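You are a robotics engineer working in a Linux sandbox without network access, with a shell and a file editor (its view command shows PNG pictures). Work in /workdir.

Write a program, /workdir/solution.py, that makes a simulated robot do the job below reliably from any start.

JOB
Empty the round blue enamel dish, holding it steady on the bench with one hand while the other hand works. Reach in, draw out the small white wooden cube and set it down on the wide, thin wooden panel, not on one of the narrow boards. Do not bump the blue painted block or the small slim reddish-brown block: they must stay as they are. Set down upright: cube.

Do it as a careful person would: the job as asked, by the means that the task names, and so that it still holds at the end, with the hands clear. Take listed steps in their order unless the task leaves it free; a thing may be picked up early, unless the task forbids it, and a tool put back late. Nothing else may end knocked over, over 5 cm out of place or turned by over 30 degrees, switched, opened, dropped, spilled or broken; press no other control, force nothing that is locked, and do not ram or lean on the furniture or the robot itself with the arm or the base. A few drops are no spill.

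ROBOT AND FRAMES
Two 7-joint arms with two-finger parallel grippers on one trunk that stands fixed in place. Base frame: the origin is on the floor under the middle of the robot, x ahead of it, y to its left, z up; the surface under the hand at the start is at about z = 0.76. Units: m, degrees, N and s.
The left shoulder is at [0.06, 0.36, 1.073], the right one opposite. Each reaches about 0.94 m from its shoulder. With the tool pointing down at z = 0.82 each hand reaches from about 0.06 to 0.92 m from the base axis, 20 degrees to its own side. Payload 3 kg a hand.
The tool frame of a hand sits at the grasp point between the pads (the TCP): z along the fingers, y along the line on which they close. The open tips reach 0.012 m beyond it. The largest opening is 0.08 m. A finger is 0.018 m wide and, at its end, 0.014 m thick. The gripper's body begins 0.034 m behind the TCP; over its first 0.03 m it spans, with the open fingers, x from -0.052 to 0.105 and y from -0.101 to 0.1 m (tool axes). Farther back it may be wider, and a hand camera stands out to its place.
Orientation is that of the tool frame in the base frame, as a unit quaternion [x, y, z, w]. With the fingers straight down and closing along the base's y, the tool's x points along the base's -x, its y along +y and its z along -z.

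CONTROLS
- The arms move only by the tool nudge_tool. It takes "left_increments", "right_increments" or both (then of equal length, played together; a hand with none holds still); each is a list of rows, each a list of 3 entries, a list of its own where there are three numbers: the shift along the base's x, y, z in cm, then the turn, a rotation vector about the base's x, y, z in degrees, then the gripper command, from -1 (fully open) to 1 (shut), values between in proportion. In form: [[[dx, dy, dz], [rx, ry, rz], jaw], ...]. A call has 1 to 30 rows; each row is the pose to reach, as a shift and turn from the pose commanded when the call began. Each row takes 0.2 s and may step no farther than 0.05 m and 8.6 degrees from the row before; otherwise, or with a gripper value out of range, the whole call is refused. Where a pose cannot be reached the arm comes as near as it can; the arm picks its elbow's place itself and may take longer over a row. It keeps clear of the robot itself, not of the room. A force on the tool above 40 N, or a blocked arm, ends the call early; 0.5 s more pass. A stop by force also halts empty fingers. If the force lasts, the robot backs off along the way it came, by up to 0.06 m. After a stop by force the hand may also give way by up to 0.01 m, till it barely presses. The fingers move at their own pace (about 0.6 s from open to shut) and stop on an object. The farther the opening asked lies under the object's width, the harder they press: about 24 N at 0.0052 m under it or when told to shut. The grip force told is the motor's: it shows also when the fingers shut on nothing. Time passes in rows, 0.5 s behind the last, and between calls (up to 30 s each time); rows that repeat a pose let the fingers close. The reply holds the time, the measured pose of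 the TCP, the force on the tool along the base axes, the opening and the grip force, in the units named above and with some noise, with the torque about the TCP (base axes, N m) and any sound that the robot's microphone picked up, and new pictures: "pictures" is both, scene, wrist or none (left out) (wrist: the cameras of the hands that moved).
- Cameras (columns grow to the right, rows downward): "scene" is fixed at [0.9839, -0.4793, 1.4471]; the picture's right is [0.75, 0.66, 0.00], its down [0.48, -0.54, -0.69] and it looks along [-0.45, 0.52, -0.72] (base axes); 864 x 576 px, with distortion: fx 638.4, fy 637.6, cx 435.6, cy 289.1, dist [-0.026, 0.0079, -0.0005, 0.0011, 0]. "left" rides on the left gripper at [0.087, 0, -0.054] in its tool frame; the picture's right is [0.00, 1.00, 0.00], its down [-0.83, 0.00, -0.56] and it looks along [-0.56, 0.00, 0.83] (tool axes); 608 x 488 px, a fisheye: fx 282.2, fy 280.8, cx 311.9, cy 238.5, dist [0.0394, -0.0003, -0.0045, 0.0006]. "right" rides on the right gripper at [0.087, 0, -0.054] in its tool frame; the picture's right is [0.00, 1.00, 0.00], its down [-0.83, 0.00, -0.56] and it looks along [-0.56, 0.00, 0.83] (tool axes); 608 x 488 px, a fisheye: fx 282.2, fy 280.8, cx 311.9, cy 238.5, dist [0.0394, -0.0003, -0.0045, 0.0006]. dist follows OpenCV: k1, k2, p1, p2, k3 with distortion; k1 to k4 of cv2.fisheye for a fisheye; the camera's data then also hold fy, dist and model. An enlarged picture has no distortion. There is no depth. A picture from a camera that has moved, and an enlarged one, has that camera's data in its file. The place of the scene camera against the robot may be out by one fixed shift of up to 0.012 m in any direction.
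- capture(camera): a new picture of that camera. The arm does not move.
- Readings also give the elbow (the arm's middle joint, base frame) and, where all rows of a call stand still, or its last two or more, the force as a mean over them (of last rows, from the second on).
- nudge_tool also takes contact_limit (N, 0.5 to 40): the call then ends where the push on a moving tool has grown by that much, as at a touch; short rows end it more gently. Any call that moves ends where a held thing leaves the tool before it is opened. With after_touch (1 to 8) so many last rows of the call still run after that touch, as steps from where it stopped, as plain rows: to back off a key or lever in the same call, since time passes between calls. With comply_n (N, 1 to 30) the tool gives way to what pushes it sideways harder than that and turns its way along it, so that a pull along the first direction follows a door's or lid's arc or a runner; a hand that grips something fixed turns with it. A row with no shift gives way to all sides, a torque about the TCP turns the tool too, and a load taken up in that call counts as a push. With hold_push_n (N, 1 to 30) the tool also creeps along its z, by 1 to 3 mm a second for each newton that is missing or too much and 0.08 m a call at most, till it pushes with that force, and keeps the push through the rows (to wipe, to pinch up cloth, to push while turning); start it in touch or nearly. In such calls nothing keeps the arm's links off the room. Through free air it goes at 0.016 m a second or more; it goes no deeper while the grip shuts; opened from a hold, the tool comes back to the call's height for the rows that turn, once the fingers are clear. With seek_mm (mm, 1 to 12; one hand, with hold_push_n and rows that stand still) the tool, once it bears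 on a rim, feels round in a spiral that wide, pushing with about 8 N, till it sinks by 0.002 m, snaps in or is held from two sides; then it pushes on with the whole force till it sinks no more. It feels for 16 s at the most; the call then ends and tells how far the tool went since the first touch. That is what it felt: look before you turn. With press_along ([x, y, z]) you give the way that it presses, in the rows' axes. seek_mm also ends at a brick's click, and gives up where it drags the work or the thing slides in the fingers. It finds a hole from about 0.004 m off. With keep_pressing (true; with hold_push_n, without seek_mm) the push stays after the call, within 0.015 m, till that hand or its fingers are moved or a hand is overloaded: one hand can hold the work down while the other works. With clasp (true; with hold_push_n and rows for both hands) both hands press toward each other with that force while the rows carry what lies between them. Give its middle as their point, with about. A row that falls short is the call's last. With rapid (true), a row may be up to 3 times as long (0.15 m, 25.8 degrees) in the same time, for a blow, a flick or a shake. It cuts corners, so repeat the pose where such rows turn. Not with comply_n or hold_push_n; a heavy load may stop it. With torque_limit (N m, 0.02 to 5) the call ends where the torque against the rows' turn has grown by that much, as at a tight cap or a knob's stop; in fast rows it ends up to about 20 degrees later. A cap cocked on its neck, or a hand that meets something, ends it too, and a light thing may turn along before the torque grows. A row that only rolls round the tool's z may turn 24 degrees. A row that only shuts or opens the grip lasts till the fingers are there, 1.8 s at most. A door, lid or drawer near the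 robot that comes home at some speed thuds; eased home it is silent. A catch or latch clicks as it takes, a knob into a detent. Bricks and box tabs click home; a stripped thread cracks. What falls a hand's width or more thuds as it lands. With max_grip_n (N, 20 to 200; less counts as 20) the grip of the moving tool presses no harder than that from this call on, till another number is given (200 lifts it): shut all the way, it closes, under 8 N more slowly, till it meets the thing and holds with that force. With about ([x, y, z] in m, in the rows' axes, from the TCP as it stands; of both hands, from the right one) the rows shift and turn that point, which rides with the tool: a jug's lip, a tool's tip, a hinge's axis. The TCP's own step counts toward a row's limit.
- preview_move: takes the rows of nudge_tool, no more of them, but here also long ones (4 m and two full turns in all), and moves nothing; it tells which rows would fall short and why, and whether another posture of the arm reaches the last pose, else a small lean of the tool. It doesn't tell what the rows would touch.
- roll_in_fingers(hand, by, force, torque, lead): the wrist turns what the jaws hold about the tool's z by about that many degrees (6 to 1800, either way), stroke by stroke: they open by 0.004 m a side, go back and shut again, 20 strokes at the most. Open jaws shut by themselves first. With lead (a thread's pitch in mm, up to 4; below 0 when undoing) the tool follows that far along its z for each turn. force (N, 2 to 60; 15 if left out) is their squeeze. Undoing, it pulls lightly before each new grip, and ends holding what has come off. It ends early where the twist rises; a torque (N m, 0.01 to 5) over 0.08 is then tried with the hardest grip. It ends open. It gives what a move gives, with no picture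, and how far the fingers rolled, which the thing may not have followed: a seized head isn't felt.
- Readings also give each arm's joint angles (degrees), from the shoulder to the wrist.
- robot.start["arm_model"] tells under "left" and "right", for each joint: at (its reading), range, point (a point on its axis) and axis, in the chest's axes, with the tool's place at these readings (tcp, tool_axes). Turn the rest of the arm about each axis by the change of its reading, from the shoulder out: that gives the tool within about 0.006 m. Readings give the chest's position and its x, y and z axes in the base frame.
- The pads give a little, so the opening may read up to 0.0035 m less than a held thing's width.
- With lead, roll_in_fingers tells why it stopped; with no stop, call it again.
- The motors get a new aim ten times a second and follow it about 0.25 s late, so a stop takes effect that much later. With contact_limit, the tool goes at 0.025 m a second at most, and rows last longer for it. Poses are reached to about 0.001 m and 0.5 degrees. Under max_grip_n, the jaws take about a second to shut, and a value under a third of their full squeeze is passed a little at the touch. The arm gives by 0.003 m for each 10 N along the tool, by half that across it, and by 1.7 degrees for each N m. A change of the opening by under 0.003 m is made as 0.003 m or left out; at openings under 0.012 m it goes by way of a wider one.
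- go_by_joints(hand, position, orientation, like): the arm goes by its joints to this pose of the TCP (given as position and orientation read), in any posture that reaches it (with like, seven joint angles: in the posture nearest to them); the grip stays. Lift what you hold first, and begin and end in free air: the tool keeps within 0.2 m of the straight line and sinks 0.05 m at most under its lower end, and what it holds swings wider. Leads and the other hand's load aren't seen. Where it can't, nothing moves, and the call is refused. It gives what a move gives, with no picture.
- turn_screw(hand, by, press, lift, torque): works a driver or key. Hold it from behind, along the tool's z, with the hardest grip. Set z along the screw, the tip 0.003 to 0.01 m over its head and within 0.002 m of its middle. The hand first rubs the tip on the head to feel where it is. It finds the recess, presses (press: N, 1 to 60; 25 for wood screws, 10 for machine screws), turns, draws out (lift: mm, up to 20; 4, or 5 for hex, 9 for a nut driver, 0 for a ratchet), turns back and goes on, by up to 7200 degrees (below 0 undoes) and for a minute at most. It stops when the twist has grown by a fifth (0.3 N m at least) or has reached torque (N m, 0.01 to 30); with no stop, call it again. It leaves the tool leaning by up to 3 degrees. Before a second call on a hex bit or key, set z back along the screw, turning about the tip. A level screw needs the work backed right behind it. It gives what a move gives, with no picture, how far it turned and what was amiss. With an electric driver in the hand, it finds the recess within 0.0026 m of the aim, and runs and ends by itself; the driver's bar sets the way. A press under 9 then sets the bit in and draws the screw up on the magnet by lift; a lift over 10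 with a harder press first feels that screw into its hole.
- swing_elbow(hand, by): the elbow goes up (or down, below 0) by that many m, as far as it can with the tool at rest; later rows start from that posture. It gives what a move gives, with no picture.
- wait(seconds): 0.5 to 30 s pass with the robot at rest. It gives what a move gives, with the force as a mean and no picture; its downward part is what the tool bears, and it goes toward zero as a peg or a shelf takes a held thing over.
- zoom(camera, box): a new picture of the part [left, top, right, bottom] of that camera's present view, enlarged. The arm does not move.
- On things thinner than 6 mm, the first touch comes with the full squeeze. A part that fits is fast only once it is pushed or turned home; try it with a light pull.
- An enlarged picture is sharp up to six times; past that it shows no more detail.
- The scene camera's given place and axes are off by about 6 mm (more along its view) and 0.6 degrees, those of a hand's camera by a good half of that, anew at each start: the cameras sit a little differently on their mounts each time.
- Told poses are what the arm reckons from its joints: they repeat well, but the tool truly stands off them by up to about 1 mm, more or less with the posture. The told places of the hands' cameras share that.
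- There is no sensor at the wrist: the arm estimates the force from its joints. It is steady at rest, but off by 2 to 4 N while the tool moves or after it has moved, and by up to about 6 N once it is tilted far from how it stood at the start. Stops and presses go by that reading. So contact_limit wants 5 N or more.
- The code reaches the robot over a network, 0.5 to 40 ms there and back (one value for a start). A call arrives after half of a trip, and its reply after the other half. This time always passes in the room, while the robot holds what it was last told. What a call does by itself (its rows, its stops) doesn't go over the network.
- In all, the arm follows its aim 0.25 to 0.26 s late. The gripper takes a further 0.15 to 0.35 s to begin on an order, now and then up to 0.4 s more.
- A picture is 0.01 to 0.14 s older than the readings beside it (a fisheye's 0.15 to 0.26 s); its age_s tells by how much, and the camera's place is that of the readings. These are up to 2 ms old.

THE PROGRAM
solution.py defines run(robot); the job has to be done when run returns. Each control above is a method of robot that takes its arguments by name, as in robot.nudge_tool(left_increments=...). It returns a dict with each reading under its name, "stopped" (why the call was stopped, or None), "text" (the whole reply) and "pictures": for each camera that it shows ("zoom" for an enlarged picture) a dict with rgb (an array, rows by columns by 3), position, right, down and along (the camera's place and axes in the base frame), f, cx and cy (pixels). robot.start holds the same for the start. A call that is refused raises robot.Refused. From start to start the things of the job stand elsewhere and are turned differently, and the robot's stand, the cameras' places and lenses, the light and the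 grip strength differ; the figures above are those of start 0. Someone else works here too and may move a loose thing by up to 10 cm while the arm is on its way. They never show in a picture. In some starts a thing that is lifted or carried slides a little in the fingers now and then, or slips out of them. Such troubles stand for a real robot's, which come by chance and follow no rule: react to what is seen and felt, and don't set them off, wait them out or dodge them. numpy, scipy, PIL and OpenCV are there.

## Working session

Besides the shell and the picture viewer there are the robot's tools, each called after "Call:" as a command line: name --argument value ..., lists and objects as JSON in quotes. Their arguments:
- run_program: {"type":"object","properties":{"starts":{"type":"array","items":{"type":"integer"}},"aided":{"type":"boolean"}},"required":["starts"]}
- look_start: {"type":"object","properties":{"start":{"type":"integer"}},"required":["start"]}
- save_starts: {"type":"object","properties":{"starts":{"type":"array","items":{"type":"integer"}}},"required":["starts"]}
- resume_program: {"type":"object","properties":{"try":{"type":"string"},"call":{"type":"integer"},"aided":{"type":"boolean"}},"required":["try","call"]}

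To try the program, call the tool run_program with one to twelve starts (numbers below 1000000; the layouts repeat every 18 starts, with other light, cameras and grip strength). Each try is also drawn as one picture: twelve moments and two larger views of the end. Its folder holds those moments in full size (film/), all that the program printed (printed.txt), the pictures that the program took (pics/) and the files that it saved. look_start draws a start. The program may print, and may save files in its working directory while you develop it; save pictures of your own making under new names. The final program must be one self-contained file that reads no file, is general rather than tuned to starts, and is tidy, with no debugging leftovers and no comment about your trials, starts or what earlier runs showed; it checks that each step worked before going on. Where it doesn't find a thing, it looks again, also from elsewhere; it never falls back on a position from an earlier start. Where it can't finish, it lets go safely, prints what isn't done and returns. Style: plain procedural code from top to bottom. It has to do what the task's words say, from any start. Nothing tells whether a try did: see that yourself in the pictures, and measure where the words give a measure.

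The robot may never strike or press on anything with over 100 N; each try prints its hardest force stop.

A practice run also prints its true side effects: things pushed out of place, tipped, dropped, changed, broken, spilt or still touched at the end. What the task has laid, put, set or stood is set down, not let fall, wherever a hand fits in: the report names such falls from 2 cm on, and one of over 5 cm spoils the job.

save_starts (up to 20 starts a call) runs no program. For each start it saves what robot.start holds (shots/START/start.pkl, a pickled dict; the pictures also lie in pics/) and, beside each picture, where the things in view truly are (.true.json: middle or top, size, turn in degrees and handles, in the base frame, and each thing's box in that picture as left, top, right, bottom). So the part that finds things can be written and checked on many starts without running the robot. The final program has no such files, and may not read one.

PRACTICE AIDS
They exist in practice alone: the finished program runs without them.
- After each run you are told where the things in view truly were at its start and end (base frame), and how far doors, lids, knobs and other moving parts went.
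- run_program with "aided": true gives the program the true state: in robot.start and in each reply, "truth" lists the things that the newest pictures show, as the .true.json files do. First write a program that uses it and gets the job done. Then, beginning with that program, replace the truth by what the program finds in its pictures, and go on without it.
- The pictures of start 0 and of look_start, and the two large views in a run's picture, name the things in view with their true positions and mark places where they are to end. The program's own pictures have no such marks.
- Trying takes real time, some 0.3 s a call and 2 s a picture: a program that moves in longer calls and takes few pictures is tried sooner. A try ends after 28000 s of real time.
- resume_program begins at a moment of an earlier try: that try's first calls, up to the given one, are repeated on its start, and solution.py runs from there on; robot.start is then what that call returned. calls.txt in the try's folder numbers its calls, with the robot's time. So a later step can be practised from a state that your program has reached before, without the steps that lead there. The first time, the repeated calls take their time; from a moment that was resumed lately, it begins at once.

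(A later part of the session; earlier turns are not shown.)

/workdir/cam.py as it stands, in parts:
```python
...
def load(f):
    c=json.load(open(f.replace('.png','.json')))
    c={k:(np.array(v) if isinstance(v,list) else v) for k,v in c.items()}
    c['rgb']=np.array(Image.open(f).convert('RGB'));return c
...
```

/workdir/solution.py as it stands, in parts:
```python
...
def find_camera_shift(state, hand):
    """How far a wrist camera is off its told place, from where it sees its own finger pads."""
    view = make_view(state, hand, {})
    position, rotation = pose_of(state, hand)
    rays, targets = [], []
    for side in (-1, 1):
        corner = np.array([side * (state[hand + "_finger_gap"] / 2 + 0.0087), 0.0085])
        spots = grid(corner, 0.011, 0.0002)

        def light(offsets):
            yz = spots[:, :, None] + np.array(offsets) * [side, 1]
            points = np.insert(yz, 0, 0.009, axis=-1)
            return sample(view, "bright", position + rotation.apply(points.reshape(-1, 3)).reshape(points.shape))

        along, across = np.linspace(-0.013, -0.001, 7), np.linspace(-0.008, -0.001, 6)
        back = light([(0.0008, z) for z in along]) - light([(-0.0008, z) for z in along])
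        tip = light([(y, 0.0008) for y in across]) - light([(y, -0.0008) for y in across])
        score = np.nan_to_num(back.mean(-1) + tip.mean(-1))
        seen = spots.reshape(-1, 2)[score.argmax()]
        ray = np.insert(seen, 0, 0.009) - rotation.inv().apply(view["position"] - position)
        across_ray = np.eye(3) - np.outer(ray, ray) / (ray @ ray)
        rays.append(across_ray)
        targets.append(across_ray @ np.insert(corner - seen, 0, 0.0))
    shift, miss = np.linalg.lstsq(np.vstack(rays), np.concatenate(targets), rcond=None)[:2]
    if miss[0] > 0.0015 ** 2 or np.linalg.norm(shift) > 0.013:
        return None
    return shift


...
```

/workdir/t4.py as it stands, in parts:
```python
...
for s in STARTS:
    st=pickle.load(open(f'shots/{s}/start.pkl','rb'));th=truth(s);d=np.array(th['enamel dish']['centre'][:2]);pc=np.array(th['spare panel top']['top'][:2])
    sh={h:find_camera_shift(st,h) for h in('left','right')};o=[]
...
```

Call:
run_program --starts '[312,313,314,315,316,317,318,319,320,321,322,323]' --aided false

```text
start 312: the program ran to its end; ended at 61 s after 51 calls; force stops 0; side effects: none; picture: runs/026_start312/film.png
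truly, at the start (base frame, m): enamel dish middle [0.519, 0.02, 0.778], turned -90.0 degrees; cube offcut middle [0.52, 0.019, 0.784], turned -90.0 degrees; spare panel top top [0.754, 0.02, 0.778], turned -90.0 degrees; painted offcut middle [0.749, 0.159, 0.793], turned -90.0 degrees; slim offcut middle [0.756, -0.122, 0.788], turned -90.0 degrees; sanding block middle [0.699, 0.35, 0.775], turned -5.0 degrees; yellow tape lock middle [0.696, -0.245, 0.799], slid to 0.0 (shut 0.0, open 0.01); yellow tape measure middle [0.689, -0.285, 0.795], turned 80.0 degrees; yellow tape hook middle [0.691, -0.273, 0.769], slid to -0.0 (shut 0.0, open 0.554); front nail middle [0.849, 0.365, 0.818], slid to 0.0 (shut 0.0, open 0.029); spare panel middle [0.754, 0.02, 0.769], turned -89.0 degrees; middle nail middle [0.909, 0.365, 0.818], slid to 0.0 (shut 0.0, open 0.029); nailed block middle [0.909, 0.365, 0.782], turned 0.0 degrees; small try square middle [0.843, -0.47, 0.765], turned 0.0 degrees; red pencil middle [0.829, -0.33, 0.764], turned -10.0 degrees
truly, at the end (base frame, m): enamel dish middle [0.518, 0.02, 0.778], turned -91.0 degrees; cube offcut middle [0.708, 0.006, 0.798], turned -93.0 degrees; spare panel top top [0.754, 0.02, 0.778], turned -90.0 degrees; painted offcut middle [0.749, 0.159, 0.793], turned -90.0 degrees; slim offcut middle [0.756, -0.122, 0.788], turned -90.0 degrees; yellow tape lock middle [0.696, -0.245, 0.799], slid to 0.0 (shut 0.0, open 0.01); yellow tape measure middle [0.689, -0.285, 0.795], turned 80.0 degrees; yellow tape hook middle [0.691, -0.273, 0.769], slid to -0.0 (shut 0.0, open 0.554); sanding block middle [0.699, 0.35, 0.775], turned -5.0 degrees; front nail middle [0.849, 0.365, 0.818], slid to 0.0 (shut 0.0, open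 0.029); spare panel middle [0.754, 0.02, 0.769], turned -89.0 degrees; red pencil middle [0.829, -0.33, 0.764], turned -10.0 degrees; small try square middle [0.843, -0.47, 0.765], turned 0.0 degrees; middle nail middle [0.909, 0.365, 0.818], slid to 0.0 (shut 0.0, open 0.029); sundries drawer middle [0.593, 0.04, 0.632], slid to 0.0 (shut 0.0, open 0.32); nailed block middle [0.909, 0.365, 0.782], turned 0.0 degrees
truly, parts that move: yellow tape lock slides from 0 (shut) to 10 (open) mm: 0 at the start, 0 to 0 on the way, 0 at the end; yellow tape hook slides from 0 (shut) to 554 (open) mm: -0 at the start, -0 to -0 on the way, -0 at the end; front nail slides from 0 (shut) to 29 (open) mm: 0 at the start, 0 to 0 on the way, 0 at the end; middle nail slides from 0 (shut) to 29 (open) mm: 0 at the start, 0 to 0 on the way, 0 at the end; sundries drawer slides from 0 (shut) to 320 (open) mm: 0 at the start, 0 to 0 on the way, 0 at the end; tool drawer slides from 0 (shut) to 320 (open) mm: 0 at the start, 0 to 0 on the way, 0 at the end
The dish is empty and the cube stands upright on the panel.

start 313: the program ran to its end; ended at 78 s after 64 calls; force stops 0; side effects: none; picture: runs/026_start313/film.png
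truly, at the start (base frame, m): enamel dish middle [0.481, -0.03, 0.778], turned -90.0 degrees; cube offcut middle [0.482, -0.031, 0.784], turned -90.0 degrees; spare panel top top [0.716, -0.03, 0.778], turned -90.0 degrees; painted offcut middle [0.711, 0.109, 0.793], turned -90.0 degrees; slim offcut middle [0.718, -0.172, 0.788], turned -90.0 degrees; yellow tape lock middle [0.658, -0.295, 0.799], slid to 0.0 (shut 0.0, open 0.01); yellow tape measure middle [0.651, -0.335, 0.795], turned 80.0 degrees; yellow tape hook middle [0.653, -0.323, 0.769], slid to -0.0 (shut 0.0, open 0.554); sanding block middle [0.661, 0.3, 0.775], turned -5.0 degrees; spare panel middle [0.716, -0.03, 0.769], turned -89.0 degrees; red pencil middle [0.791, -0.38, 0.764], turned -10.0 degrees; front nail middle [0.811, 0.315, 0.818], slid to 0.0 (shut 0.0, open 0.029); small try square middle [0.843, -0.52, 0.765], turned 0.0 degrees; sundries drawer middle [0.593, -0.01, 0.632], slid to 0.0 (shut 0.0, open 0.32)
truly, at the end (base frame, m): enamel dish middle [0.479, -0.029, 0.778], turned -92.0 degrees; cube offcut middle [0.669, -0.045, 0.798], turned -94.0 degrees; spare panel top top [0.716, -0.03, 0.778], turned -90.0 degrees; painted offcut middle [0.711, 0.109, 0.793], turned -90.0 degrees; slim offcut middle [0.718, -0.172, 0.788], turned -90.0 degrees; yellow tape lock middle [0.658, -0.295, 0.799], slid to 0.0 (shut 0.0, open 0.01); yellow tape measure middle [0.651, -0.335, 0.795], turned 80.0 degrees; yellow tape hook middle [0.653, -0.323, 0.769], slid to -0.0 (shut 0.0, open 0.554); sanding block middle [0.661, 0.3, 0.775], turned -5.0 degrees; front nail middle [0.811, 0.315, 0.818], slid to 0.0 (shut 0.0, open 0.029); spare panel middle [0.716, -0.03, 0.769],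 turned -89.0 degrees; red pencil middle [0.791, -0.38, 0.764], turned -10.0 degrees; middle nail middle [0.871, 0.315, 0.818], slid to 0.0 (shut 0.0, open 0.029); small try square middle [0.843, -0.52, 0.765], turned 0.0 degrees; sundries drawer middle [0.593, -0.01, 0.632], slid to 0.0 (shut 0.0, open 0.32); nailed block middle [0.871, 0.315, 0.782], turned 0.0 degrees
truly, parts that move: yellow tape lock slides from 0 (shut) to 10 (open) mm: 0 at the start, 0 to 0 on the way, 0 at the end; yellow tape hook slides from 0 (shut) to 554 (open) mm: -0 at the start, -0 to -0 on the way, -0 at the end; front nail slides from 0 (shut) to 29 (open) mm: 0 at the start, 0 to 0 on the way, 0 at the end; sundries drawer slides from 0 (shut) to 320 (open) mm: 0 at the start, 0 to 0 on the way, 0 at the end; middle nail slides from 0 (shut) to 29 (open) mm: 0 at the start, 0 to 0 on the way, 0 at the end; tool drawer slides from 0 (shut) to 320 (open) mm: 0 at the start, 0 to 0 on the way, 0 at the end
Trying again: the right hand fell short of its pose (stopped in row 4 (right hand): the held thing left the tool; the commanded pose is now the measured one)
The dish is empty and the cube stands upright on the panel.

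start 314: the program ran to its end; ended at 61 s after 50 calls; force stops 0; side effects: none; picture: runs/026_start314/film.png
truly, at the start (base frame, m): enamel dish middle [0.6, 0.06, 0.778], turned -90.0 degrees; cube offcut middle [0.601, 0.059, 0.784], turned -90.0 degrees; spare panel top top [0.835, 0.06, 0.778], turned -90.0 degrees; painted offcut middle [0.83, 0.199, 0.793], turned -90.0 degrees; slim offcut middle [0.837, -0.082, 0.788], turned -90.0 degrees; yellow tape measure middle [0.77, -0.245, 0.795], turned 80.0 degrees; yellow tape lock middle [0.777, -0.205, 0.799], slid to 0.0 (shut 0.0, open 0.01); yellow tape hook middle [0.772, -0.233, 0.769], slid to -0.0 (shut 0.0, open 0.554); small try square middle [0.893, -0.47, 0.765], turned 0.0 degrees; red pencil middle [0.91, -0.29, 0.764], turned -10.0 degrees; sanding block middle [0.78, 0.39, 0.775], turned -5.0 degrees
truly, at the end (base frame, m): enamel dish middle [0.6, 0.059, 0.778], turned -91.0 degrees; cube offcut middle [0.803, 0.047, 0.798], turned -106.0 degrees; spare panel top top [0.835, 0.06, 0.778], turned -90.0 degrees; painted offcut middle [0.83, 0.199, 0.793], turned -90.0 degrees; slim offcut middle [0.837, -0.082, 0.788], turned -90.0 degrees; yellow tape lock middle [0.777, -0.205, 0.799], slid to 0.0 (shut 0.0, open 0.01); yellow tape measure middle [0.77, -0.245, 0.795], turned 80.0 degrees; yellow tape hook middle [0.772, -0.233, 0.769], slid to -0.0 (shut 0.0, open 0.554); sanding block middle [0.78, 0.39, 0.775], turned -5.0 degrees; front nail middle [0.93, 0.405, 0.818], slid to 0.0 (shut 0.0, open 0.029); spare panel middle [0.835, 0.06, 0.769], turned -89.0 degrees; red pencil middle [0.91, -0.29, 0.764], turned -10.0 degrees; small try square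 middle [0.893, -0.47, 0.765], turned 0.0 degrees; middle nail middle [0.99, 0.405, 0.818], slid to 0.0 (shut 0.0, open 0.029); nailed block middle [0.99, 0.405, 0.782], turned 0.0 degrees
truly, parts that move: yellow tape lock slides from 0 (shut) to 10 (open) mm: 0 at the start, 0 to 0 on the way, 0 at the end; yellow tape hook slides from 0 (shut) to 554 (open) mm: -0 at the start, -0 to -0 on the way, -0 at the end; front nail slides from 0 (shut) to 29 (open) mm: 0 at the start, 0 to 0 on the way, 0 at the end; tool drawer slides from 0 (shut) to 320 (open) mm: 0 at the start, 0 to 0 on the way, 0 at the end; middle nail slides from 0 (shut) to 29 (open) mm: 0 at the start, 0 to 0 on the way, 0 at the end; sundries drawer slides from 0 (shut) to 320 (open) mm: 0 at the start, 0 to 0 on the way, 0 at the end
The dish is empty and the cube stands upright on the panel.

start 315: the program ran to its end; ended at 163 s after 138 calls; force stops 0; side effects: none; picture: runs/026_start315/film.png
truly, at the start (base frame, m): enamel dish middle [0.5, 0.071, 0.778], turned -90.0 degrees; cube offcut middle [0.501, 0.07, 0.784], turned -90.0 degrees; spare panel top top [0.735, 0.071, 0.778], turned -90.0 degrees; painted offcut middle [0.73, 0.21, 0.793], turned -90.0 degrees; slim offcut middle [0.737, -0.071, 0.788], turned -90.0 degrees; sanding block middle [0.68, 0.401, 0.775], turned -5.0 degrees; yellow tape lock middle [0.677, -0.194, 0.799], slid to 0.0 (shut 0.0, open 0.01); yellow tape measure middle [0.67, -0.234, 0.795], turned 80.0 degrees; yellow tape hook middle [0.672, -0.222, 0.769], slid to -0.0 (shut 0.0, open 0.554); front nail middle [0.83, 0.416, 0.818], slid to 0.0 (shut 0.0, open 0.029); middle nail middle [0.89, 0.416, 0.818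], slid to 0.0 (shut 0.0, open 0.029); nailed block middle [0.89, 0.416, 0.782], turned 0.0 degrees; red pencil middle [0.81, -0.279, 0.764], turned -10.0 degrees; small try square middle [0.793, -0.47, 0.765], turned 0.0 degrees; spare panel middle [0.735, 0.071, 0.769], turned -89.0 degrees; back nail middle [0.95, 0.416, 0.818], slid to 0.0 (shut 0.0, open 0.029)
truly, at the end (base frame, m): enamel dish middle [0.498, 0.071, 0.778], turned -92.0 degrees; cube offcut middle [0.69, 0.061, 0.798], turned -8.0 degrees; spare panel top top [0.735, 0.071, 0.778], turned -90.0 degrees; painted offcut middle [0.73, 0.21, 0.793], turned -90.0 degrees; slim offcut middle [0.737, -0.071, 0.788], turned -90.0 degrees; yellow tape lock middle [0.677, -0.194, 0.799], slid to 0.0 (shut 0.0, open 0.01); yellow tape measure middle [0.67, -0.234, 0.795], turned 80.0 degrees; yellow tape hook middle [0.672, -0.222, 0.769], slid to -0.0 (shut 0.0, open 0.554); sanding block middle [0.68, 0.401, 0.775], turned -5.0 degrees; front nail middle [0.83, 0.416, 0.818], slid to 0.0 (shut 0.0, open 0.029); spare panel middle [0.735, 0.071, 0.769], turned -89.0 degrees; red pencil middle [0.81, -0.279, 0.764], turned -10.0 degrees; middle nail middle [0.89, 0.416, 0.818], slid to 0.0 (shut 0.0, open 0.029); small try square middle [0.793, -0.47, 0.765], turned 0.0 degrees; nailed block middle [0.89, 0.416, 0.782], turned 0.0 degrees
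truly, parts that move: yellow tape lock slides from 0 (shut) to 10 (open) mm: 0 at the start, 0 to 0 on the way, 0 at the end; yellow tape hook slides from 0 (shut) to 554 (open) mm: -0 at the start, -0 to -0 on the way, -0 at the end; front nail slides from 0 (shut) to 29 (open) mm: 0 at the start, 0 to 0 on the way, 0 at the end; middle nail slides from 0 (shut) to 29 (open) mm: 0 at the start, 0 to 0 on the way, 0 at the end; back nail slides from 0 (shut) to 29 (open) mm: 0 at the start, 0 to 0 on the way, 0 at the end; sundries drawer slides from 0 (shut) to 320 (open) mm: 0 at the start, 0 to 0 on the way, 0 at the end; tool drawer slides from 0 (shut) to 320 (open) mm: 0 at the start, 0 to 0 on the way, 0 at the end
Trying again: the right hand fell short of its pose (stopped in row 4 (right hand): the held thing left the tool; the commanded pose is now the measured one)
Trying again: the right hand fell short of its pose (stopped in row 4 (right hand): the held thing left the tool; the commanded pose is now the measured one)
Trying again: the right hand fell short of its pose (stopped in row 3 (right hand): the held thing left the tool; the commanded pose is now the measured one)
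The dish is empty and the cube stands upright on the panel.

start 316: the program ran to its end; ended at 59 s after 49 calls; force stops 0; side effects: none; picture: runs/026_start316/film.png
truly, at the start (base frame, m): enamel dish middle [0.55, -0.025, 0.778], turned -90.0 degrees; cube offcut middle [0.551, -0.026, 0.784], turned -90.0 degrees; spare panel top top [0.785, -0.025, 0.778], turned -90.0 degrees; painted offcut middle [0.78, 0.114, 0.793], turned -90.0 degrees; slim offcut middle [0.787, -0.167, 0.788], turned -90.0 degrees; yellow tape lock middle [0.727, -0.29, 0.799], slid to 0.0 (shut 0.0, open 0.01); yellow tape measure middle [0.72, -0.33, 0.795], turned 80.0 degrees; yellow tape hook middle [0.722, -0.318, 0.769], slid to -0.0 (shut 0.0, open 0.554); sanding block middle [0.73, 0.305, 0.775], turned -5.0 degrees; small try square middle [0.843, -0.47, 0.765], turned 0.0 degrees; red pencil middle [0.86, -0.375, 0.764], turned -10.0 degrees; front nail middle [0.88, 0.32, 0.818], slid to 0.0 (shut 0.0, open 0.029); spare panel middle [0.785, -0.025, 0.769], turned -89.0 degrees
truly, at the end (base frame, m): enamel dish middle [0.549, -0.025, 0.778], turned -91.0 degrees; cube offcut middle [0.742, -0.04, 0.798], turned -93.0 degrees; spare panel top top [0.785, -0.025, 0.778], turned -90.0 degrees; painted offcut middle [0.78, 0.114, 0.793], turned -90.0 degrees; slim offcut middle [0.787, -0.167, 0.788], turned -90.0 degrees; yellow tape lock middle [0.727, -0.29, 0.799], slid to 0.0 (shut 0.0, open 0.01); yellow tape measure middle [0.72, -0.33, 0.795], turned 80.0 degrees; yellow tape hook middle [0.722, -0.318, 0.769], slid to -0.0 (shut 0.0, open 0.554); sanding block middle [0.73, 0.305, 0.775], turned -5.0 degrees; small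 try square middle [0.843, -0.47, 0.765], turned 0.0 degrees; front nail middle [0.88, 0.32, 0.818], slid to 0.0 (shut 0.0, open 0.029); spare panel middle [0.785, -0.025, 0.769], turned -89.0 degrees; red pencil middle [0.86, -0.375, 0.764], turned -10.0 degrees; middle nail middle [0.94, 0.32, 0.818], slid to 0.0 (shut 0.0, open 0.029); nailed block middle [0.94, 0.32, 0.782], turned 0.0 degrees
truly, parts that move: yellow tape lock slides from 0 (shut) to 10 (open) mm: 0 at the start, 0 to 0 on the way, 0 at the end; yellow tape hook slides from 0 (shut) to 554 (open) mm: -0 at the start, -0 to -0 on the way, -0 at the end; front nail slides from 0 (shut) to 29 (open) mm: 0 at the start, 0 to 0 on the way, 0 at the end; sundries drawer slides from 0 (shut) to 320 (open) mm: 0 at the start, 0 to 0 on the way, 0 at the end; middle nail slides from 0 (shut) to 29 (open) mm: 0 at the start, 0 to 0 on the way, 0 at the end
The dish is empty and the cube stands upright on the panel.

start 317: the program ran to its end; ended at 60 s after 49 calls; force stops 0; side effects: none; picture: runs/026_start317/film.png
truly, at the start (base frame, m): enamel dish middle [0.498, 0.07, 0.778], turned -90.0 degrees; cube offcut middle [0.499, 0.069, 0.784], turned -90.0 degrees; spare panel top top [0.733, 0.07, 0.778], turned -90.0 degrees; painted offcut middle [0.728, 0.209, 0.793], turned -90.0 degrees; slim offcut middle [0.735, -0.072, 0.788], turned -90.0 degrees; yellow tape lock middle [0.675, -0.195, 0.799], slid to 0.0 (shut 0.0, open 0.01); yellow tape measure middle [0.668, -0.235, 0.795], turned 80.0 degrees; yellow tape hook middle [0.67, -0.223, 0.769], slid to -0.0 (shut 0.0, open 0.554); sanding block middle [0.678, 0.4, 0.775], turned -5.0 degrees;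 spare panel middle [0.733, 0.07, 0.769], turned -89.0 degrees; red pencil middle [0.808, -0.28, 0.764], turned -10.0 degrees; sundries drawer middle [0.643, 0.09, 0.632], slid to 0.0 (shut 0.0, open 0.32)
truly, at the end (base frame, m): enamel dish middle [0.496, 0.069, 0.778], turned -92.0 degrees; cube offcut middle [0.688, 0.052, 0.798], turned -93.0 degrees; spare panel top top [0.733, 0.07, 0.778], turned -90.0 degrees; painted offcut middle [0.728, 0.209, 0.793], turned -90.0 degrees; slim offcut middle [0.735, -0.072, 0.788], turned -90.0 degrees; yellow tape lock middle [0.675, -0.195, 0.799], slid to 0.0 (shut 0.0, open 0.01); yellow tape measure middle [0.668, -0.235, 0.795], turned 80.0 degrees; yellow tape hook middle [0.67, -0.223, 0.769], slid to -0.0 (shut 0.0, open 0.554); sanding block middle [0.678, 0.4, 0.775], turned -5.0 degrees; front nail middle [0.828, 0.415, 0.818], slid to 0.0 (shut 0.0, open 0.029); spare panel middle [0.733, 0.07, 0.769], turned -89.0 degrees; red pencil middle [0.808, -0.28, 0.764], turned -10.0 degrees; middle nail middle [0.888, 0.415, 0.818], slid to 0.0 (shut 0.0, open 0.029); nailed block middle [0.888, 0.415, 0.782], turned 0.0 degrees; sundries drawer middle [0.643, 0.09, 0.632], slid to 0.0 (shut 0.0, open 0.32)
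truly, parts that move: yellow tape lock slides from 0 (shut) to 10 (open) mm: 0 at the start, 0 to 0 on the way, 0 at the end; yellow tape hook slides from 0 (shut) to 554 (open) mm: -0 at the start, -0 to -0 on the way, -0 at the end; sundries drawer slides from 0 (shut) to 320 (open) mm: 0 at the start, 0 to 0 on the way, 0 at the end; front nail slides from 0 (shut) to 29 (open) mm: 0 at the start, 0 to 0 on the way, 0 at the end; middle nail slides from 0 (shut) to 29 (open) mm: 0 at the start, 0 to 0 on the way, 0 at the end
The dish is empty and the cube stands upright on the panel.

start 318: the program ran to its end; ended at 58 s after 49 calls; force stops 0; side effects: none; picture: runs/026_start318/film.png
truly, at the start (base frame, m): enamel dish middle [0.453, 0.02, 0.778], turned -90.0 degrees; cube offcut middle [0.454, 0.019, 0.784], turned -90.0 degrees; spare panel top top [0.688, 0.02, 0.778], turned -90.0 degrees; painted offcut middle [0.683, 0.159, 0.793], turned -90.0 degrees; slim offcut middle [0.69, -0.122, 0.788], turned -90.0 degrees; yellow tape lock middle [0.63, -0.245, 0.799], slid to 0.0 (shut 0.0, open 0.01); yellow tape measure middle [0.623, -0.285, 0.795], turned 80.0 degrees; yellow tape hook middle [0.625, -0.273, 0.769], slid to -0.0 (shut 0.0, open 0.554); sanding block middle [0.633, 0.35, 0.775], turned -5.0 degrees; front nail middle [0.783, 0.365, 0.818], slid to 0.0 (shut 0.0, open 0.029); middle nail middle [0.843, 0.365, 0.818], slid to 0.0 (shut 0.0, open 0.029); spare panel middle [0.688, 0.02, 0.769], turned -89.0 degrees; nailed block middle [0.843, 0.365, 0.782], turned 0.0 degrees; red pencil middle [0.763, -0.33, 0.764], turned -10.0 degrees; back nail middle [0.903, 0.365, 0.818], slid to 0.0 (shut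 0.0, open 0.029); small try square middle [0.793, -0.47, 0.765], turned 0.0 degrees
truly, at the end (base frame, m): enamel dish middle [0.451, 0.02, 0.778], turned -92.0 degrees; cube offcut middle [0.644, 0.01, 0.798], turned -93.0 degrees; spare panel top top [0.688, 0.02, 0.778], turned -90.0 degrees; painted offcut middle [0.683, 0.159, 0.793], turned -90.0 degrees; slim offcut middle [0.69, -0.122, 0.788], turned -90.0 degrees; yellow tape lock middle [0.63, -0.245, 0.799], slid to 0.0 (shut 0.0, open 0.01); yellow tape measure middle [0.623, -0.285, 0.795], turned 80.0 degrees; yellow tape hook middle [0.625, -0.273, 0.769], slid to -0.0 (shut 0.0, open 0.554); sanding block middle [0.633, 0.35, 0.775], turned -5.0 degrees; front nail middle [0.783, 0.365, 0.818], slid to 0.0 (shut 0.0, open 0.029); spare panel middle [0.688, 0.02, 0.769], turned -89.0 degrees; red pencil middle [0.763, -0.33, 0.764], turned -10.0 degrees; small try square middle [0.793, -0.47, 0.765], turned 0.0 degrees; middle nail middle [0.843, 0.365, 0.818], slid to 0.0 (shut 0.0, open 0.029); nailed block middle [0.843, 0.365, 0.782], turned 0.0 degrees
truly, parts that move: yellow tape lock slides from 0 (shut) to 10 (open) mm: 0 at the start, 0 to 0 on the way, 0 at the end; yellow tape hook slides from 0 (shut) to 554 (open) mm: -0 at the start, -0 to -0 on the way, -0 at the end; front nail slides from 0 (shut) to 29 (open) mm: 0 at the start, 0 to 0 on the way, 0 at the end; middle nail slides from 0 (shut) to 29 (open) mm: 0 at the start, 0 to 0 on the way, 0 at the end; back nail slides from 0 (shut) to 29 (open) mm: 0 at the start, 0 to 0 on the way, 0 at the end; sundries drawer slides from 0 (shut) to 320 (open) mm: 0 at the start, 0 to 0 on the way, 0 at the end
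The dish is empty and the cube stands upright on the panel.

start 319: the program ran to its end; ended at 59 s after 49 calls; force stops 0; side effects: none; picture: runs/026_start319/film.png
truly, at the start (base frame, m): enamel dish middle [0.6, -0.023, 0.778], turned -90.0 degrees; cube offcut middle [0.601, -0.024, 0.784], turned -90.0 degrees; spare panel top top [0.835, -0.023, 0.778], turned -90.0 degrees; painted offcut middle [0.83, 0.116, 0.793], turned -90.0 degrees; slim offcut middle [0.837, -0.165, 0.788], turned -90.0 degrees; yellow tape lock middle [0.777, -0.288, 0.799], slid to 0.0 (shut 0.0, open 0.01); yellow tape measure middle [0.77, -0.328, 0.795], turned 80.0 degrees; yellow tape hook middle [0.772, -0.316, 0.769], slid to -0.0 (shut 0.0, open 0.554); sanding block middle [0.78, 0.307, 0.775], turned -5.0 degrees; small try square middle [0.893, -0.47, 0.765], turned 0.0 degrees; spare panel middle [0.835, -0.023, 0.769], turned -89.0 degrees; sundries drawer middle [0.643, 0.04, 0.632], slid to 0.0 (shut 0.0, open 0.32)
truly, at the end (base frame, m): enamel dish middle [0.598, -0.023, 0.778], turned -92.0 degrees; cube offcut middle [0.791, -0.033, 0.798], turned -94.0 degrees; spare panel top top [0.835, -0.023, 0.778], turned -90.0 degrees; painted offcut middle [0.83, 0.116, 0.793], turned -90.0 degrees; slim offcut middle [0.837, -0.165, 0.788], turned -90.0 degrees; yellow tape lock middle [0.777, -0.288, 0.799], slid to 0.0 (shut 0.0, open 0.01); yellow tape measure middle [0.77, -0.328, 0.795], turned 80.0 degrees; yellow tape hook middle [0.772, -0.316, 0.769], slid to -0.0 (shut 0.0, open 0.554); sanding block middle [0.78, 0.307, 0.775], turned -5.0 degrees; small try square middle [0.893, -0.47, 0.765], turned 0.0 degrees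; front nail middle [0.93, 0.322, 0.818], slid to 0.0 (shut 0.0, open 0.029); spare panel middle [0.835, -0.023, 0.769], turned -89.0 degrees; red pencil middle [0.91, -0.373, 0.764], turned -10.0 degrees; middle nail middle [0.99, 0.322, 0.818], slid to 0.0 (shut 0.0, open 0.029); nailed block middle [0.99, 0.322, 0.782], turned 0.0 degrees
truly, parts that move: yellow tape lock slides from 0 (shut) to 10 (open) mm: 0 at the start, 0 to 0 on the way, 0 at the end; yellow tape hook slides from 0 (shut) to 554 (open) mm: -0 at the start, -0 to -0 on the way, -0 at the end; sundries drawer slides from 0 (shut) to 320 (open) mm: 0 at the start, 0 to 0 on the way, 0 at the end; front nail slides from 0 (shut) to 29 (open) mm: 0 at the start, 0 to 0 on the way, 0 at the end; middle nail slides from 0 (shut) to 29 (open) mm: 0 at the start, 0 to 0 on the way, 0 at the end
The dish is empty and the cube stands upright on the panel.

start 320: the program crashed; ended at 1 s after 2 calls; force stops 0; side effects: none; picture: runs/026_start320/film.png
truly, at the start (base frame, m): enamel dish middle [0.436, 0.02, 0.778], turned -90.0 degrees; cube offcut middle [0.437, 0.019, 0.784], turned -90.0 degrees; spare panel top top [0.671, 0.02, 0.778], turned -90.0 degrees; painted offcut middle [0.666, 0.159, 0.793], turned -90.0 degrees; slim offcut middle [0.673, -0.122, 0.788], turned -90.0 degrees; sanding block middle [0.616, 0.35, 0.775], turned -5.0 degrees; yellow tape lock middle [0.613, -0.245, 0.799], slid to 0.0 (shut 0.0, open 0.01); front nail middle [0.766, 0.365, 0.818], slid to 0.0 (shut 0.0, open 0.029); yellow tape measure middle [0.606, -0.285, 0.795], turned 80.0 degrees; yellow tape hook middle [0.608, -0.273, 0.769], slid to -0.0 (shut 0.0,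 open 0.554); middle nail middle [0.826, 0.365, 0.818], slid to 0.0 (shut 0.0, open 0.029); nailed block middle [0.826, 0.365, 0.782], turned 0.0 degrees; back nail middle [0.886, 0.365, 0.818], slid to 0.0 (shut 0.0, open 0.029); red pencil middle [0.746, -0.33, 0.764], turned -10.0 degrees; spare panel middle [0.671, 0.02, 0.769], turned -89.0 degrees; felt waxing block middle [0.871, -0.28, 0.774], turned -80.0 degrees
truly, at the end (base frame, m): enamel dish middle [0.436, 0.02, 0.778], turned -90.0 degrees; cube offcut middle [0.437, 0.019, 0.784], turned -90.0 degrees; spare panel top top [0.671, 0.02, 0.778], turned -90.0 degrees; painted offcut middle [0.666, 0.159, 0.793], turned -90.0 degrees; slim offcut middle [0.673, -0.122, 0.788], turned -90.0 degrees; sanding block middle [0.616, 0.35, 0.775], turned -5.0 degrees; yellow tape lock middle [0.613, -0.245, 0.799], slid to 0.0 (shut 0.0, open 0.01); yellow tape measure middle [0.606, -0.285, 0.795], turned 80.0 degrees; front nail middle [0.766, 0.365, 0.818], slid to 0.0 (shut 0.0, open 0.029); yellow tape hook middle [0.608, -0.273, 0.769], slid to -0.0 (shut 0.0, open 0.554); middle nail middle [0.826, 0.365, 0.818], slid to 0.0 (shut 0.0, open 0.029); red pencil middle [0.746, -0.33, 0.764], turned -10.0 degrees; nailed block middle [0.826, 0.365, 0.782], turned 0.0 degrees; spare panel middle [0.671, 0.02, 0.769], turned -89.0 degrees; back nail middle [0.886, 0.365, 0.818], slid to 0.0 (shut 0.0, open 0.029); felt waxing block middle [0.871, -0.28, 0.774], turned -80.0 degrees
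truly, parts that move: yellow tape lock slides from 0 (shut) to 10 (open) mm: 0 at the start, 0 to 0 on the way, 0 at the end; front nail slides from 0 (shut) to 29 (open) mm: 0 at the start, 0 to 0 on the way, 0 at the end; yellow tape hook slides from 0 (shut) to 554 (open) mm: -0 at the start, -0 to -0 on the way, -0 at the end; middle nail slides from 0 (shut) to 29 (open) mm: 0 at the start, 0 to 0 on the way, 0 at the end; back nail slides from 0 (shut) to 29 (open) mm: 0 at the start, 0 to 0 on the way, 0 at the end
Traceback (most recent call last):
  File "solution.py", line 835, in run
    if do_job(rig, scene):
       ~~~~~~^^^^^^^^^^^^
  File "solution.py", line 798, in do_job
    calibrate(rig, hand)
    ~~~~~~~~~^^^^^^^^^^^
  File "solution.py", line 592, in calibrate
    shift = find_camera_shift(rig["state"], hand)
  File "solution.py", line 136, in find_camera_shift
    view = make_view(state, hand, {})
  File "solution.py", line 108, in make_view
    picture = state["pictures"][camera]
              ~~~~~~~~~~~~~~~~~^^^^^^^^
KeyError: 'right'

start 321: the program ran to its end; ended at 60 s after 49 calls; force stops 0; side effects: none; picture: runs/026_start321/film.png
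truly, at the start (base frame, m): enamel dish middle [0.453, 0.07, 0.778], turned -90.0 degrees; cube offcut middle [0.454, 0.069, 0.784], turned -90.0 degrees; spare panel top top [0.688, 0.07, 0.778], turned -90.0 degrees; painted offcut middle [0.683, 0.209, 0.793], turned -90.0 degrees; slim offcut middle [0.69, -0.072, 0.788], turned -90.0 degrees; yellow tape lock middle [0.63, -0.195, 0.799], slid to 0.0 (shut 0.0, open 0.01); yellow tape measure middle [0.623, -0.235, 0.795], turned 80.0 degrees; yellow tape hook middle [0.625, -0.223, 0.769], slid to -0.0 (shut 0.0, open 0.554); sanding block middle [0.633, 0.4, 0.775], turned -5.0 degrees; spare panel middle [0.688, 0.07, 0.769], turned -89.0 degrees; red pencil middle [0.763, -0.28, 0.764], turned -10.0 degrees; front nail middle [0.783, 0.415, 0.818], slid to 0.0 (shut 0.0, open 0.029); small try square middle [0.843, -0.42, 0.765], turned 0.0 degrees; sundries drawer middle [0.593, 0.09, 0.632], slid to 0.0 (shut 0.0, open 0.32); felt waxing block middle [0.888, -0.23, 0.774], turned -80.0 degrees; middle nail middle [0.843, 0.415, 0.818], slid to 0.0 (shut 0.0, open 0.029)
truly, at the end (base frame, m): enamel dish middle [0.451, 0.07, 0.778], turned -92.0 degrees; cube offcut middle [0.642, 0.052, 0.798], turned -94.0 degrees; spare panel top top [0.688, 0.07, 0.778], turned -90.0 degrees; painted offcut middle [0.683, 0.209, 0.793], turned -90.0 degrees; slim offcut middle [0.69, -0.072, 0.788], turned -90.0 degrees; yellow tape lock middle [0.63, -0.195, 0.799], slid to 0.0 (shut 0.0, open 0.01); yellow tape measure middle [0.623, -0.235, 0.795], turned 80.0 degrees; yellow tape hook middle [0.625, -0.223, 0.769], slid to -0.0 (shut 0.0, open 0.554); sanding block middle [0.633, 0.4, 0.775], turned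 -5.0 degrees; front nail middle [0.783, 0.415, 0.818], slid to 0.0 (shut 0.0, open 0.029); spare panel middle [0.688, 0.07, 0.769], turned -89.0 degrees; red pencil middle [0.763, -0.28, 0.764], turned -10.0 degrees; middle nail middle [0.843, 0.415, 0.818], slid to 0.0 (shut 0.0, open 0.029); sundries drawer middle [0.593, 0.09, 0.632], slid to 0.0 (shut 0.0, open 0.32); nailed block middle [0.843, 0.415, 0.782], turned 0.0 degrees
truly, parts that move: yellow tape lock slides from 0 (shut) to 10 (open) mm: 0 at the start, 0 to 0 on the way, 0 at the end; yellow tape hook slides from 0 (shut) to 554 (open) mm: -0 at the start, -0 to -0 on the way, -0 at the end; front nail slides from 0 (shut) to 29 (open) mm: 0 at the start, 0 to 0 on the way, 0 at the end; sundries drawer slides from 0 (shut) to 320 (open) mm: 0 at the start, 0 to 0 on the way, 0 at the end; middle nail slides from 0 (shut) to 29 (open) mm: 0 at the start, 0 to 0 on the way, 0 at the end
The dish is empty and the cube stands upright on the panel.

start 322: the program ran to its end; ended at 60 s after 49 calls; force stops 0; side effects: none; picture: runs/026_start322/film.png
truly, at the start (base frame, m): enamel dish middle [0.473, 0.02, 0.778], turned -90.0 degrees; cube offcut middle [0.474, 0.019, 0.784], turned -90.0 degrees; spare panel top top [0.708, 0.02, 0.778], turned -90.0 degrees; painted offcut middle [0.703, 0.159, 0.793], turned -90.0 degrees; slim offcut middle [0.71, -0.122, 0.788], turned -90.0 degrees; yellow tape lock middle [0.65, -0.245, 0.799], slid to 0.0 (shut 0.0, open 0.01); yellow tape measure middle [0.643, -0.285, 0.795], turned 80.0 degrees; yellow tape hook middle [0.645, -0.273, 0.769], slid to -0.0 (shut 0.0, open 0.554); sanding block middle [0.653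, 0.35, 0.775], turned -5.0 degrees; front nail middle [0.803, 0.365, 0.818], slid to 0.0 (shut 0.0, open 0.029); middle nail middle [0.863, 0.365, 0.818], slid to 0.0 (shut 0.0, open 0.029); spare panel middle [0.708, 0.02, 0.769], turned -89.0 degrees; nailed block middle [0.863, 0.365, 0.782], turned 0.0 degrees; red pencil middle [0.783, -0.33, 0.764], turned -10.0 degrees; back nail middle [0.923, 0.365, 0.818], slid to 0.0 (shut 0.0, open 0.029); small try square middle [0.843, -0.47, 0.765], turned 0.0 degrees
truly, at the end (base frame, m): enamel dish middle [0.472, 0.02, 0.778], turned -92.0 degrees; cube offcut middle [0.665, 0.005, 0.798], turned -93.0 degrees; spare panel top top [0.708, 0.02, 0.778], turned -90.0 degrees; painted offcut middle [0.703, 0.159, 0.793], turned -90.0 degrees; slim offcut middle [0.71, -0.122, 0.788], turned -90.0 degrees; yellow tape lock middle [0.65, -0.245, 0.799], slid to 0.0 (shut 0.0, open 0.01); yellow tape measure middle [0.643, -0.285, 0.795], turned 80.0 degrees; yellow tape hook middle [0.645, -0.273, 0.769], slid to -0.0 (shut 0.0, open 0.554); sanding block middle [0.653, 0.35, 0.775], turned -5.0 degrees; front nail middle [0.803, 0.365, 0.818], slid to 0.0 (shut 0.0, open 0.029); spare panel middle [0.708, 0.02, 0.769], turned -89.0 degrees; red pencil middle [0.783, -0.33, 0.764], turned -10.0 degrees; middle nail middle [0.863, 0.365, 0.818], slid to 0.0 (shut 0.0, open 0.029); small try square middle [0.843, -0.47, 0.765], turned 0.0 degrees; sundries drawer middle [0.593, 0.04, 0.632], slid to 0.0 (shut 0.0, open 0.32); nailed block middle [0.863, 0.365, 0.782], turned 0.0 degrees
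truly, parts that move: yellow tape lock slides from 0 (shut) to 10 (open) mm: 0 at the start, 0 to 0 on the way, 0 at the end; yellow tape hook slides from 0 (shut) to 554 (open) mm: -0 at the start, -0 to -0 on the way, -0 at the end; front nail slides from 0 (shut) to 29 (open) mm: 0 at the start, 0 to 0 on the way, 0 at the end; middle nail slides from 0 (shut) to 29 (open) mm: 0 at the start, 0 to 0 on the way, 0 at the end; back nail slides from 0 (shut) to 29 (open) mm: 0 at the start, 0 to 0 on the way, 0 at the end; sundries drawer slides from 0 (shut) to 320 (open) mm: 0 at the start, 0 to 0 on the way, 0 at the end
The dish is empty and the cube stands upright on the panel.

start 323: the program ran to its end; ended at 61 s after 51 calls; force stops 0; side effects: none; picture: runs/026_start323/film.png
truly, at the start (base frame, m): enamel dish middle [0.466, 0.02, 0.778], turned -90.0 degrees; cube offcut middle [0.467, 0.019, 0.784], turned -90.0 degrees; spare panel top top [0.701, 0.02, 0.778], turned -90.0 degrees; painted offcut middle [0.696, 0.159, 0.793], turned -90.0 degrees; slim offcut middle [0.703, -0.122, 0.788], turned -90.0 degrees; yellow tape lock middle [0.643, -0.245, 0.799], slid to 0.0 (shut 0.0, open 0.01); yellow tape measure middle [0.636, -0.285, 0.795], turned 80.0 degrees; yellow tape hook middle [0.638, -0.273, 0.769], slid to -0.0 (shut 0.0, open 0.554); sanding block middle [0.646, 0.35, 0.775], turned -5.0 degrees; spare panel middle [0.701, 0.02, 0.769], turned -89.0 degrees; front nail middle [0.796, 0.365, 0.818], slid to 0.0 (shut 0.0, open 0.029); red pencil middle [0.776, -0.33, 0.764], turned -10.0 degrees; middle nail middle [0.856, 0.365, 0.818], slid to 0.0 (shut 0.0, open 0.029); nailed block middle [0.856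, 0.365, 0.782], turned 0.0 degrees; small try square middle [0.793, -0.47, 0.765], turned 0.0 degrees; back nail middle [0.916, 0.365, 0.818], slid to 0.0 (shut 0.0, open 0.029)
truly, at the end (base frame, m): enamel dish middle [0.463, 0.02, 0.778], turned -92.0 degrees; cube offcut middle [0.653, 0.005, 0.798], turned -94.0 degrees; spare panel top top [0.701, 0.02, 0.778], turned -90.0 degrees; painted offcut middle [0.696, 0.159, 0.793], turned -90.0 degrees; slim offcut middle [0.703, -0.122, 0.788], turned -90.0 degrees; yellow tape lock middle [0.643, -0.245, 0.799], slid to 0.0 (shut 0.0, open 0.01); yellow tape measure middle [0.636, -0.285, 0.795], turned 80.0 degrees; yellow tape hook middle [0.638, -0.273, 0.769], slid to -0.0 (shut 0.0, open 0.554); sanding block middle [0.646, 0.35, 0.775], turned -5.0 degrees; front nail middle [0.796, 0.365, 0.818], slid to 0.0 (shut 0.0, open 0.029); spare panel middle [0.701, 0.02, 0.769], turned -89.0 degrees; red pencil middle [0.776, -0.33, 0.764], turned -10.0 degrees; small try square middle [0.793, -0.47, 0.765], turned 0.0 degrees; middle nail middle [0.856, 0.365, 0.818], slid to 0.0 (shut 0.0, open 0.029); sundries drawer middle [0.543, 0.04, 0.632], slid to 0.0 (shut 0.0, open 0.32); nailed block middle [0.856, 0.365, 0.782], turned 0.0 degrees
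truly, parts that move: yellow tape lock slides from 0 (shut) to 10 (open) mm: 0 at the start, 0 to 0 on the way, 0 at the end; yellow tape hook slides from 0 (shut) to 554 (open) mm: -0 at the start, -0 to -0 on the way, -0 at the end; front nail slides from 0 (shut) to 29 (open) mm: 0 at the start, 0 to 0 on the way, 0 at the end; middle nail slides from 0 (shut) to 29 (open) mm: 0 at the start, 0 to 0 on the way, 0 at the end; back nail slides from 0 (shut) to 29 (open) mm: 0 at the start, 0 to 0 on the way, 0 at the end; sundries drawer slides from 0 (shut) to 320 (open) mm: 0 at the start, 0 to 0 on the way, 0 at the end
The dish is empty and the cube stands upright on the panel.
```

```bash
cd /workdir && ls; cat build.sh; ls runs/026_start320 runs/026_start320/pics; cat runs/026_start320/calls.txt; ls shots | wc -l; ls shots | tr '\n' ' '
```

```text
__pycache__
act.py
build.sh
cam.py
data.py
dbg.py
geo.py
head.py
keep
kin.py
lg.py
mont.py
o1.txt
o2.txt
opt.py
opt2.py
pics
pk.py
runs
see.py
shots
sol.py
solution.py
start0
t1.py
t10.py
t11.py
t12.py
t13.py
t14.py
t15.py
t16.py
t17.py
t18.py
t19.py
t2.py
t20.py
t21.py
t3.py
t4.py
t5.py
t6.py
t7.py
t8.py
t9.py
tab.py
x1.py
x2.py
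x3.py
#!/bin/sh
cd /workdir; cat see.py act.py "$@" > solution.py; python3 -m py_compile solution.py && wc -l solution.py
runs/026_start320:
calls.txt
film
film.png
pics
printed.txt
solution.py

runs/026_start320/pics:
000_left.json
000_left.png
000_right.json
000_right.png
000_scene.json
000_scene.png
002_left.json
002_left.png
1 1.2 s nudge_tool
2 1.2 s capture
18
0 1 10 11 12 13 14 15 16 17 2 3 4 5 6 7 8 9 
```

Call:
save_starts --starts '[320]'

```text
shots/320: start.pkl, pics/000_scene.true.json, pics/000_right.true.json, pics/000_left.true.json
```

View /workdir/runs/026_start320/pics/000_left.png

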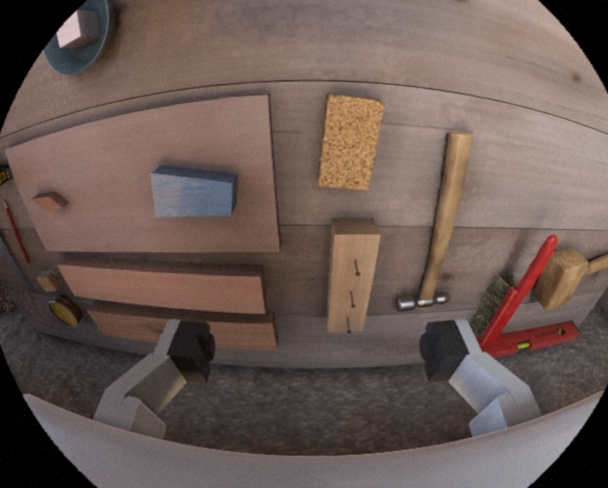

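```bash
cd /workdir && cat > t22.py <<'EOF'
import pickle, numpy as np, glob, sys
import solution as S
src=open('solution.py').read()
src=src.replace("    if miss[0] > 0.0015 ** 2","    print('   ',hand,np.round(shift*1000,1),round(float(np.sqrt(miss[0]))*1000,2))\n    if miss[0] > 0.0015 ** 2")
ns={}; exec(src,ns)
for d in sorted(glob.glob('shots/*'),key=lambda s:int(s.split('/')[1])):
    st=pickle.load(open(d+'/start.pkl','rb'))
    print(d)
    for h in ('left','right'): ns['find_camera_shift'](st,h)
EOF
python3 t22.py | paste - - -; cat dbg.py | head -80; cat x3.py
```

```text
shots/0	    left [ 0.8 -6.6  4.2] 0.23	    right [-1.1  1.9  2.6] 1.42
shots/1	    left [ 1.5 -0.1  3.5] 0.0	    right [-3.2 -0.6  4.6] 0.32
shots/2	    left [-2.8  1.3 -2.4] 0.21	    right [ 4.5  1.1 -2.8] 0.0
shots/3	    left [ 1.  -0.4 -2.2] 0.0	    right [-2.6  3.3  6.2] 0.22
shots/4	    left [ 1.3  2.3 -3. ] 0.33	    right [-1.9 -3.   4.4] 0.22
shots/5	    left [-3.6  1.3  5. ] 0.21	    right [-6.3  0.6  4.8] 0.3
shots/6	    left [1.1 2.9 0.1] 0.0	    right [ 0.5 -1.4  3. ] 0.23
shots/7	    left [1.  0.9 0.4] 0.23	    right [-3.6  2.7 -0.7] 0.2
shots/8	    left [ 1.5  1.2 -2.5] 0.34	    right [ 2.6  2.1 -3. ] 0.0
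shots/9	    left [-1.4 -0.9 -1. ] 0.0	    right [-2.3 -0.4  2.4] 0.11
shots/10	    left [-5.6  0.   0.1] 0.1	    right [ 1.1  0.2 -0.4] 0.34
shots/11	    left [-1.4 -1.  -0.2] 0.11	    right [-0.   1.6  1. ] 1.33
shots/12	    left [-0.  -5.5 -7.2] 0.21	    right [-2.9  1.  -1. ] 0.1
shots/13	    left [ 6.  -1.4 -1.7] 0.12	    right [-0.2  0.9  3.5] 0.0
shots/14	    left [-3.9 -1.   0.4] 0.31	    right [ 3.1  4.  -0.8] 0.12
shots/15	    left [-3.1 -2.9  1.1] 0.21	    right [ 3.3 -2.  -2.2] 0.34
shots/16	    left [-3.8 -1.6  0.3] 0.52	    right [ 4.3 -4.1 -1.7] 0.35
shots/17	    left [-4.9  1.4  5.4] 0.0	    right [-0.   2.  -1.4] 0.0
shots/320	    left [-2.5 -2.7  0.8] 3.08	    right [-1.4  0.1  1.7] 0.0


# ---------------------------------------------------------------- DEV ONLY
import pickle, time, sys, traceback
_run = run
def L(*a): open('log.txt','a').write(' '.join(map(str,a))+'\n')
def r3(v): return None if v is None else np.round(np.asarray(v,float),4).tolist()
TR={}
def note(r):
    for t in r.get('truth') or []: TR[t['name']]=t
class Proxy:
    def __init__(s,robot): s.r=robot; s.start=robot.start; s.Refused=robot.Refused; s.n=0; note(robot.start); s.hook=None; s.last=robot.start
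    def __getattr__(s,name):
        def call(**k):
            who=[f.name for f in traceback.extract_stack()[:-1] if f.name not in('run','_run','<module>','call','drive','w')][-2:]
            if s.hook:
                r=s.hook(s,name,k,who)
                if r is not None: return r
            if name=='nudge_tool' and PICS and 'right_increments' in k and 'carry_cube' in who: k['pictures']='wrist'
            r=getattr(s.r,name)(**k); s.n+=1; r0=r; note(r)
            if name=='preview_move':
                L(s.n,'preview',{a:b for a,b in r.items() if a not in('truth','pictures')}); return r
            if name in('capture','zoom'): r=dict(s.last,truth=r.get('truth'),pictures=r['pictures'],stopped=None)
            s.last=r
            if r.get('pictures'): pickle.dump({a:b for a,b in r.items()},open('st%03d.pkl'%s.n,'wb'))
            h='left' if 'left_increments' in k else k.get('hand','right')
            T=[(n[:4],t.get('centre') or t.get('top'),t.get('yaw'),t.get('tilt')) for t in r.get('truth') or [] for n in [t['name']] if n in('enamel dish','cube offcut','spare panel top')]
            L(s.n,r['time_s'],name[:3],'/'.join(who),k.get('camera',h),r[h+'_position'],'F',r[h+'_wrist_force'],'gap',r[h+'_finger_gap'],r[h+'_grip_force'],(r['stopped'] or '')[:70],*T,'J',r[h+'_joint angles'][0],r[h+'_joint angles'][2])
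            return r0
        return call
def spy(name,fmt):
    f=globals()[name]
    def w(*a,**k):
        t=time.time();o=f(*a,**k);L('   ',name,None if o is None else fmt(o),'%.1fs'%(time.time()-t));return o
    globals()[name]=w
def err(n,v,key='centre'): return np.round((v-np.array(TR[n][key][:2]))*1e3,1).tolist() if n in TR else r3(v)
spy('find_dish',lambda o:err('enamel dish',o))
spy('find_cube',lambda o:(err('cube offcut',o['centre']),o['top'],r3(o['faces'])))
spy('find_panel',lambda o:(err('spare panel',o['centre']),len(o['taken'])))
spy('find_camera_shift',r3)
spy('spot_cube',lambda o:err('cube offcut',o))
spy('plan_pinch',lambda o:o)
_grip=grip_cube
def grip_cube(rig,o):
    z=-o['pose'][1].apply(UP)
    L('    GRASP tilt %.0f toward %.0f'%(np.degrees(np.arccos(z[2])),np.degrees(np.arctan2(z[1],z[0]))),'TIP' if 'landing' in o else 'depth %.3f room %.4f'%(o['depth'],o['room']))
    _grip(rig,o)
_sense=sense_cube_up
def sense_cube_up(rig,scene):
    o=_sense(rig,scene);t=TR['cube offcut'] if TR else {'tilt':None,'centre':[0,0]}
    L('    UP',o,np.round(scene['cube_up'],1).tolist(),'true tilt',t['tilt'],'at',np.round((np.array(t['centre'][:2])-scene['dish'])*1e3).tolist());return o
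spy('find_rings',lambda o:(np.round(o[0],1).tolist(),np.round(o[1],2).tolist()))
spy('plan_landing',lambda o:(r3(o[0]),r3(np.degrees(np.arctan2(*(-o[1].apply(UP))[1::-1])))))
spy('plan_route',lambda o:[r3(p[0]) for p in o])
PICS=False
HOOK=None
def run(robot):
    p=Proxy(robot);p.hook=HOOK
    _run(p)


# scramble: make the program tip the cube wrongly first, then let the true readings take over
FAKE = {}
WAYS = {436: [0, 1, 0], 600: [0, 1, 0], 498: [1, 0, 0], 588: [0, 0, -1], 453: [-1, 0, 0], 595: [0, -1, 0]}
_sense2 = sense_cube_up
def sense_cube_up(rig, scene):
    o = _sense2(rig, scene)
    if 'v' not in FAKE:
        FAKE['v'] = np.array(WAYS.get(round(rig["robot"].start_x * 1000), [0, 0, 1]), float)
    if FAKE['v'] is not None:
        ways = np.vstack([UP, -UP, lift_to(heading(scene["cube"]["faces"]), 0.0)])
        FAKE['v'] = ways[(ways @ FAKE['v']).argmax()]
        if FAKE['v'][2] > 0.5: FAKE['v'] = None
        else: scene["cube_up"] = FAKE['v']; L('    FAKE')
    return o
_carry = carry_cube
def carry_cube(rig, route, landing, gap):
    r0 = pose_of(rig["state"], "right")[1]
    _carry(rig, route, landing, gap)
    if FAKE['v'] is not None: FAKE['v'] = (landing[1] * r0.inv()).apply(FAKE['v'])
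def run(robot):
    p = Proxy(robot); p.hook = HOOK; p.start_x = TR['enamel dish']['centre'][0]
    _run(p)
```

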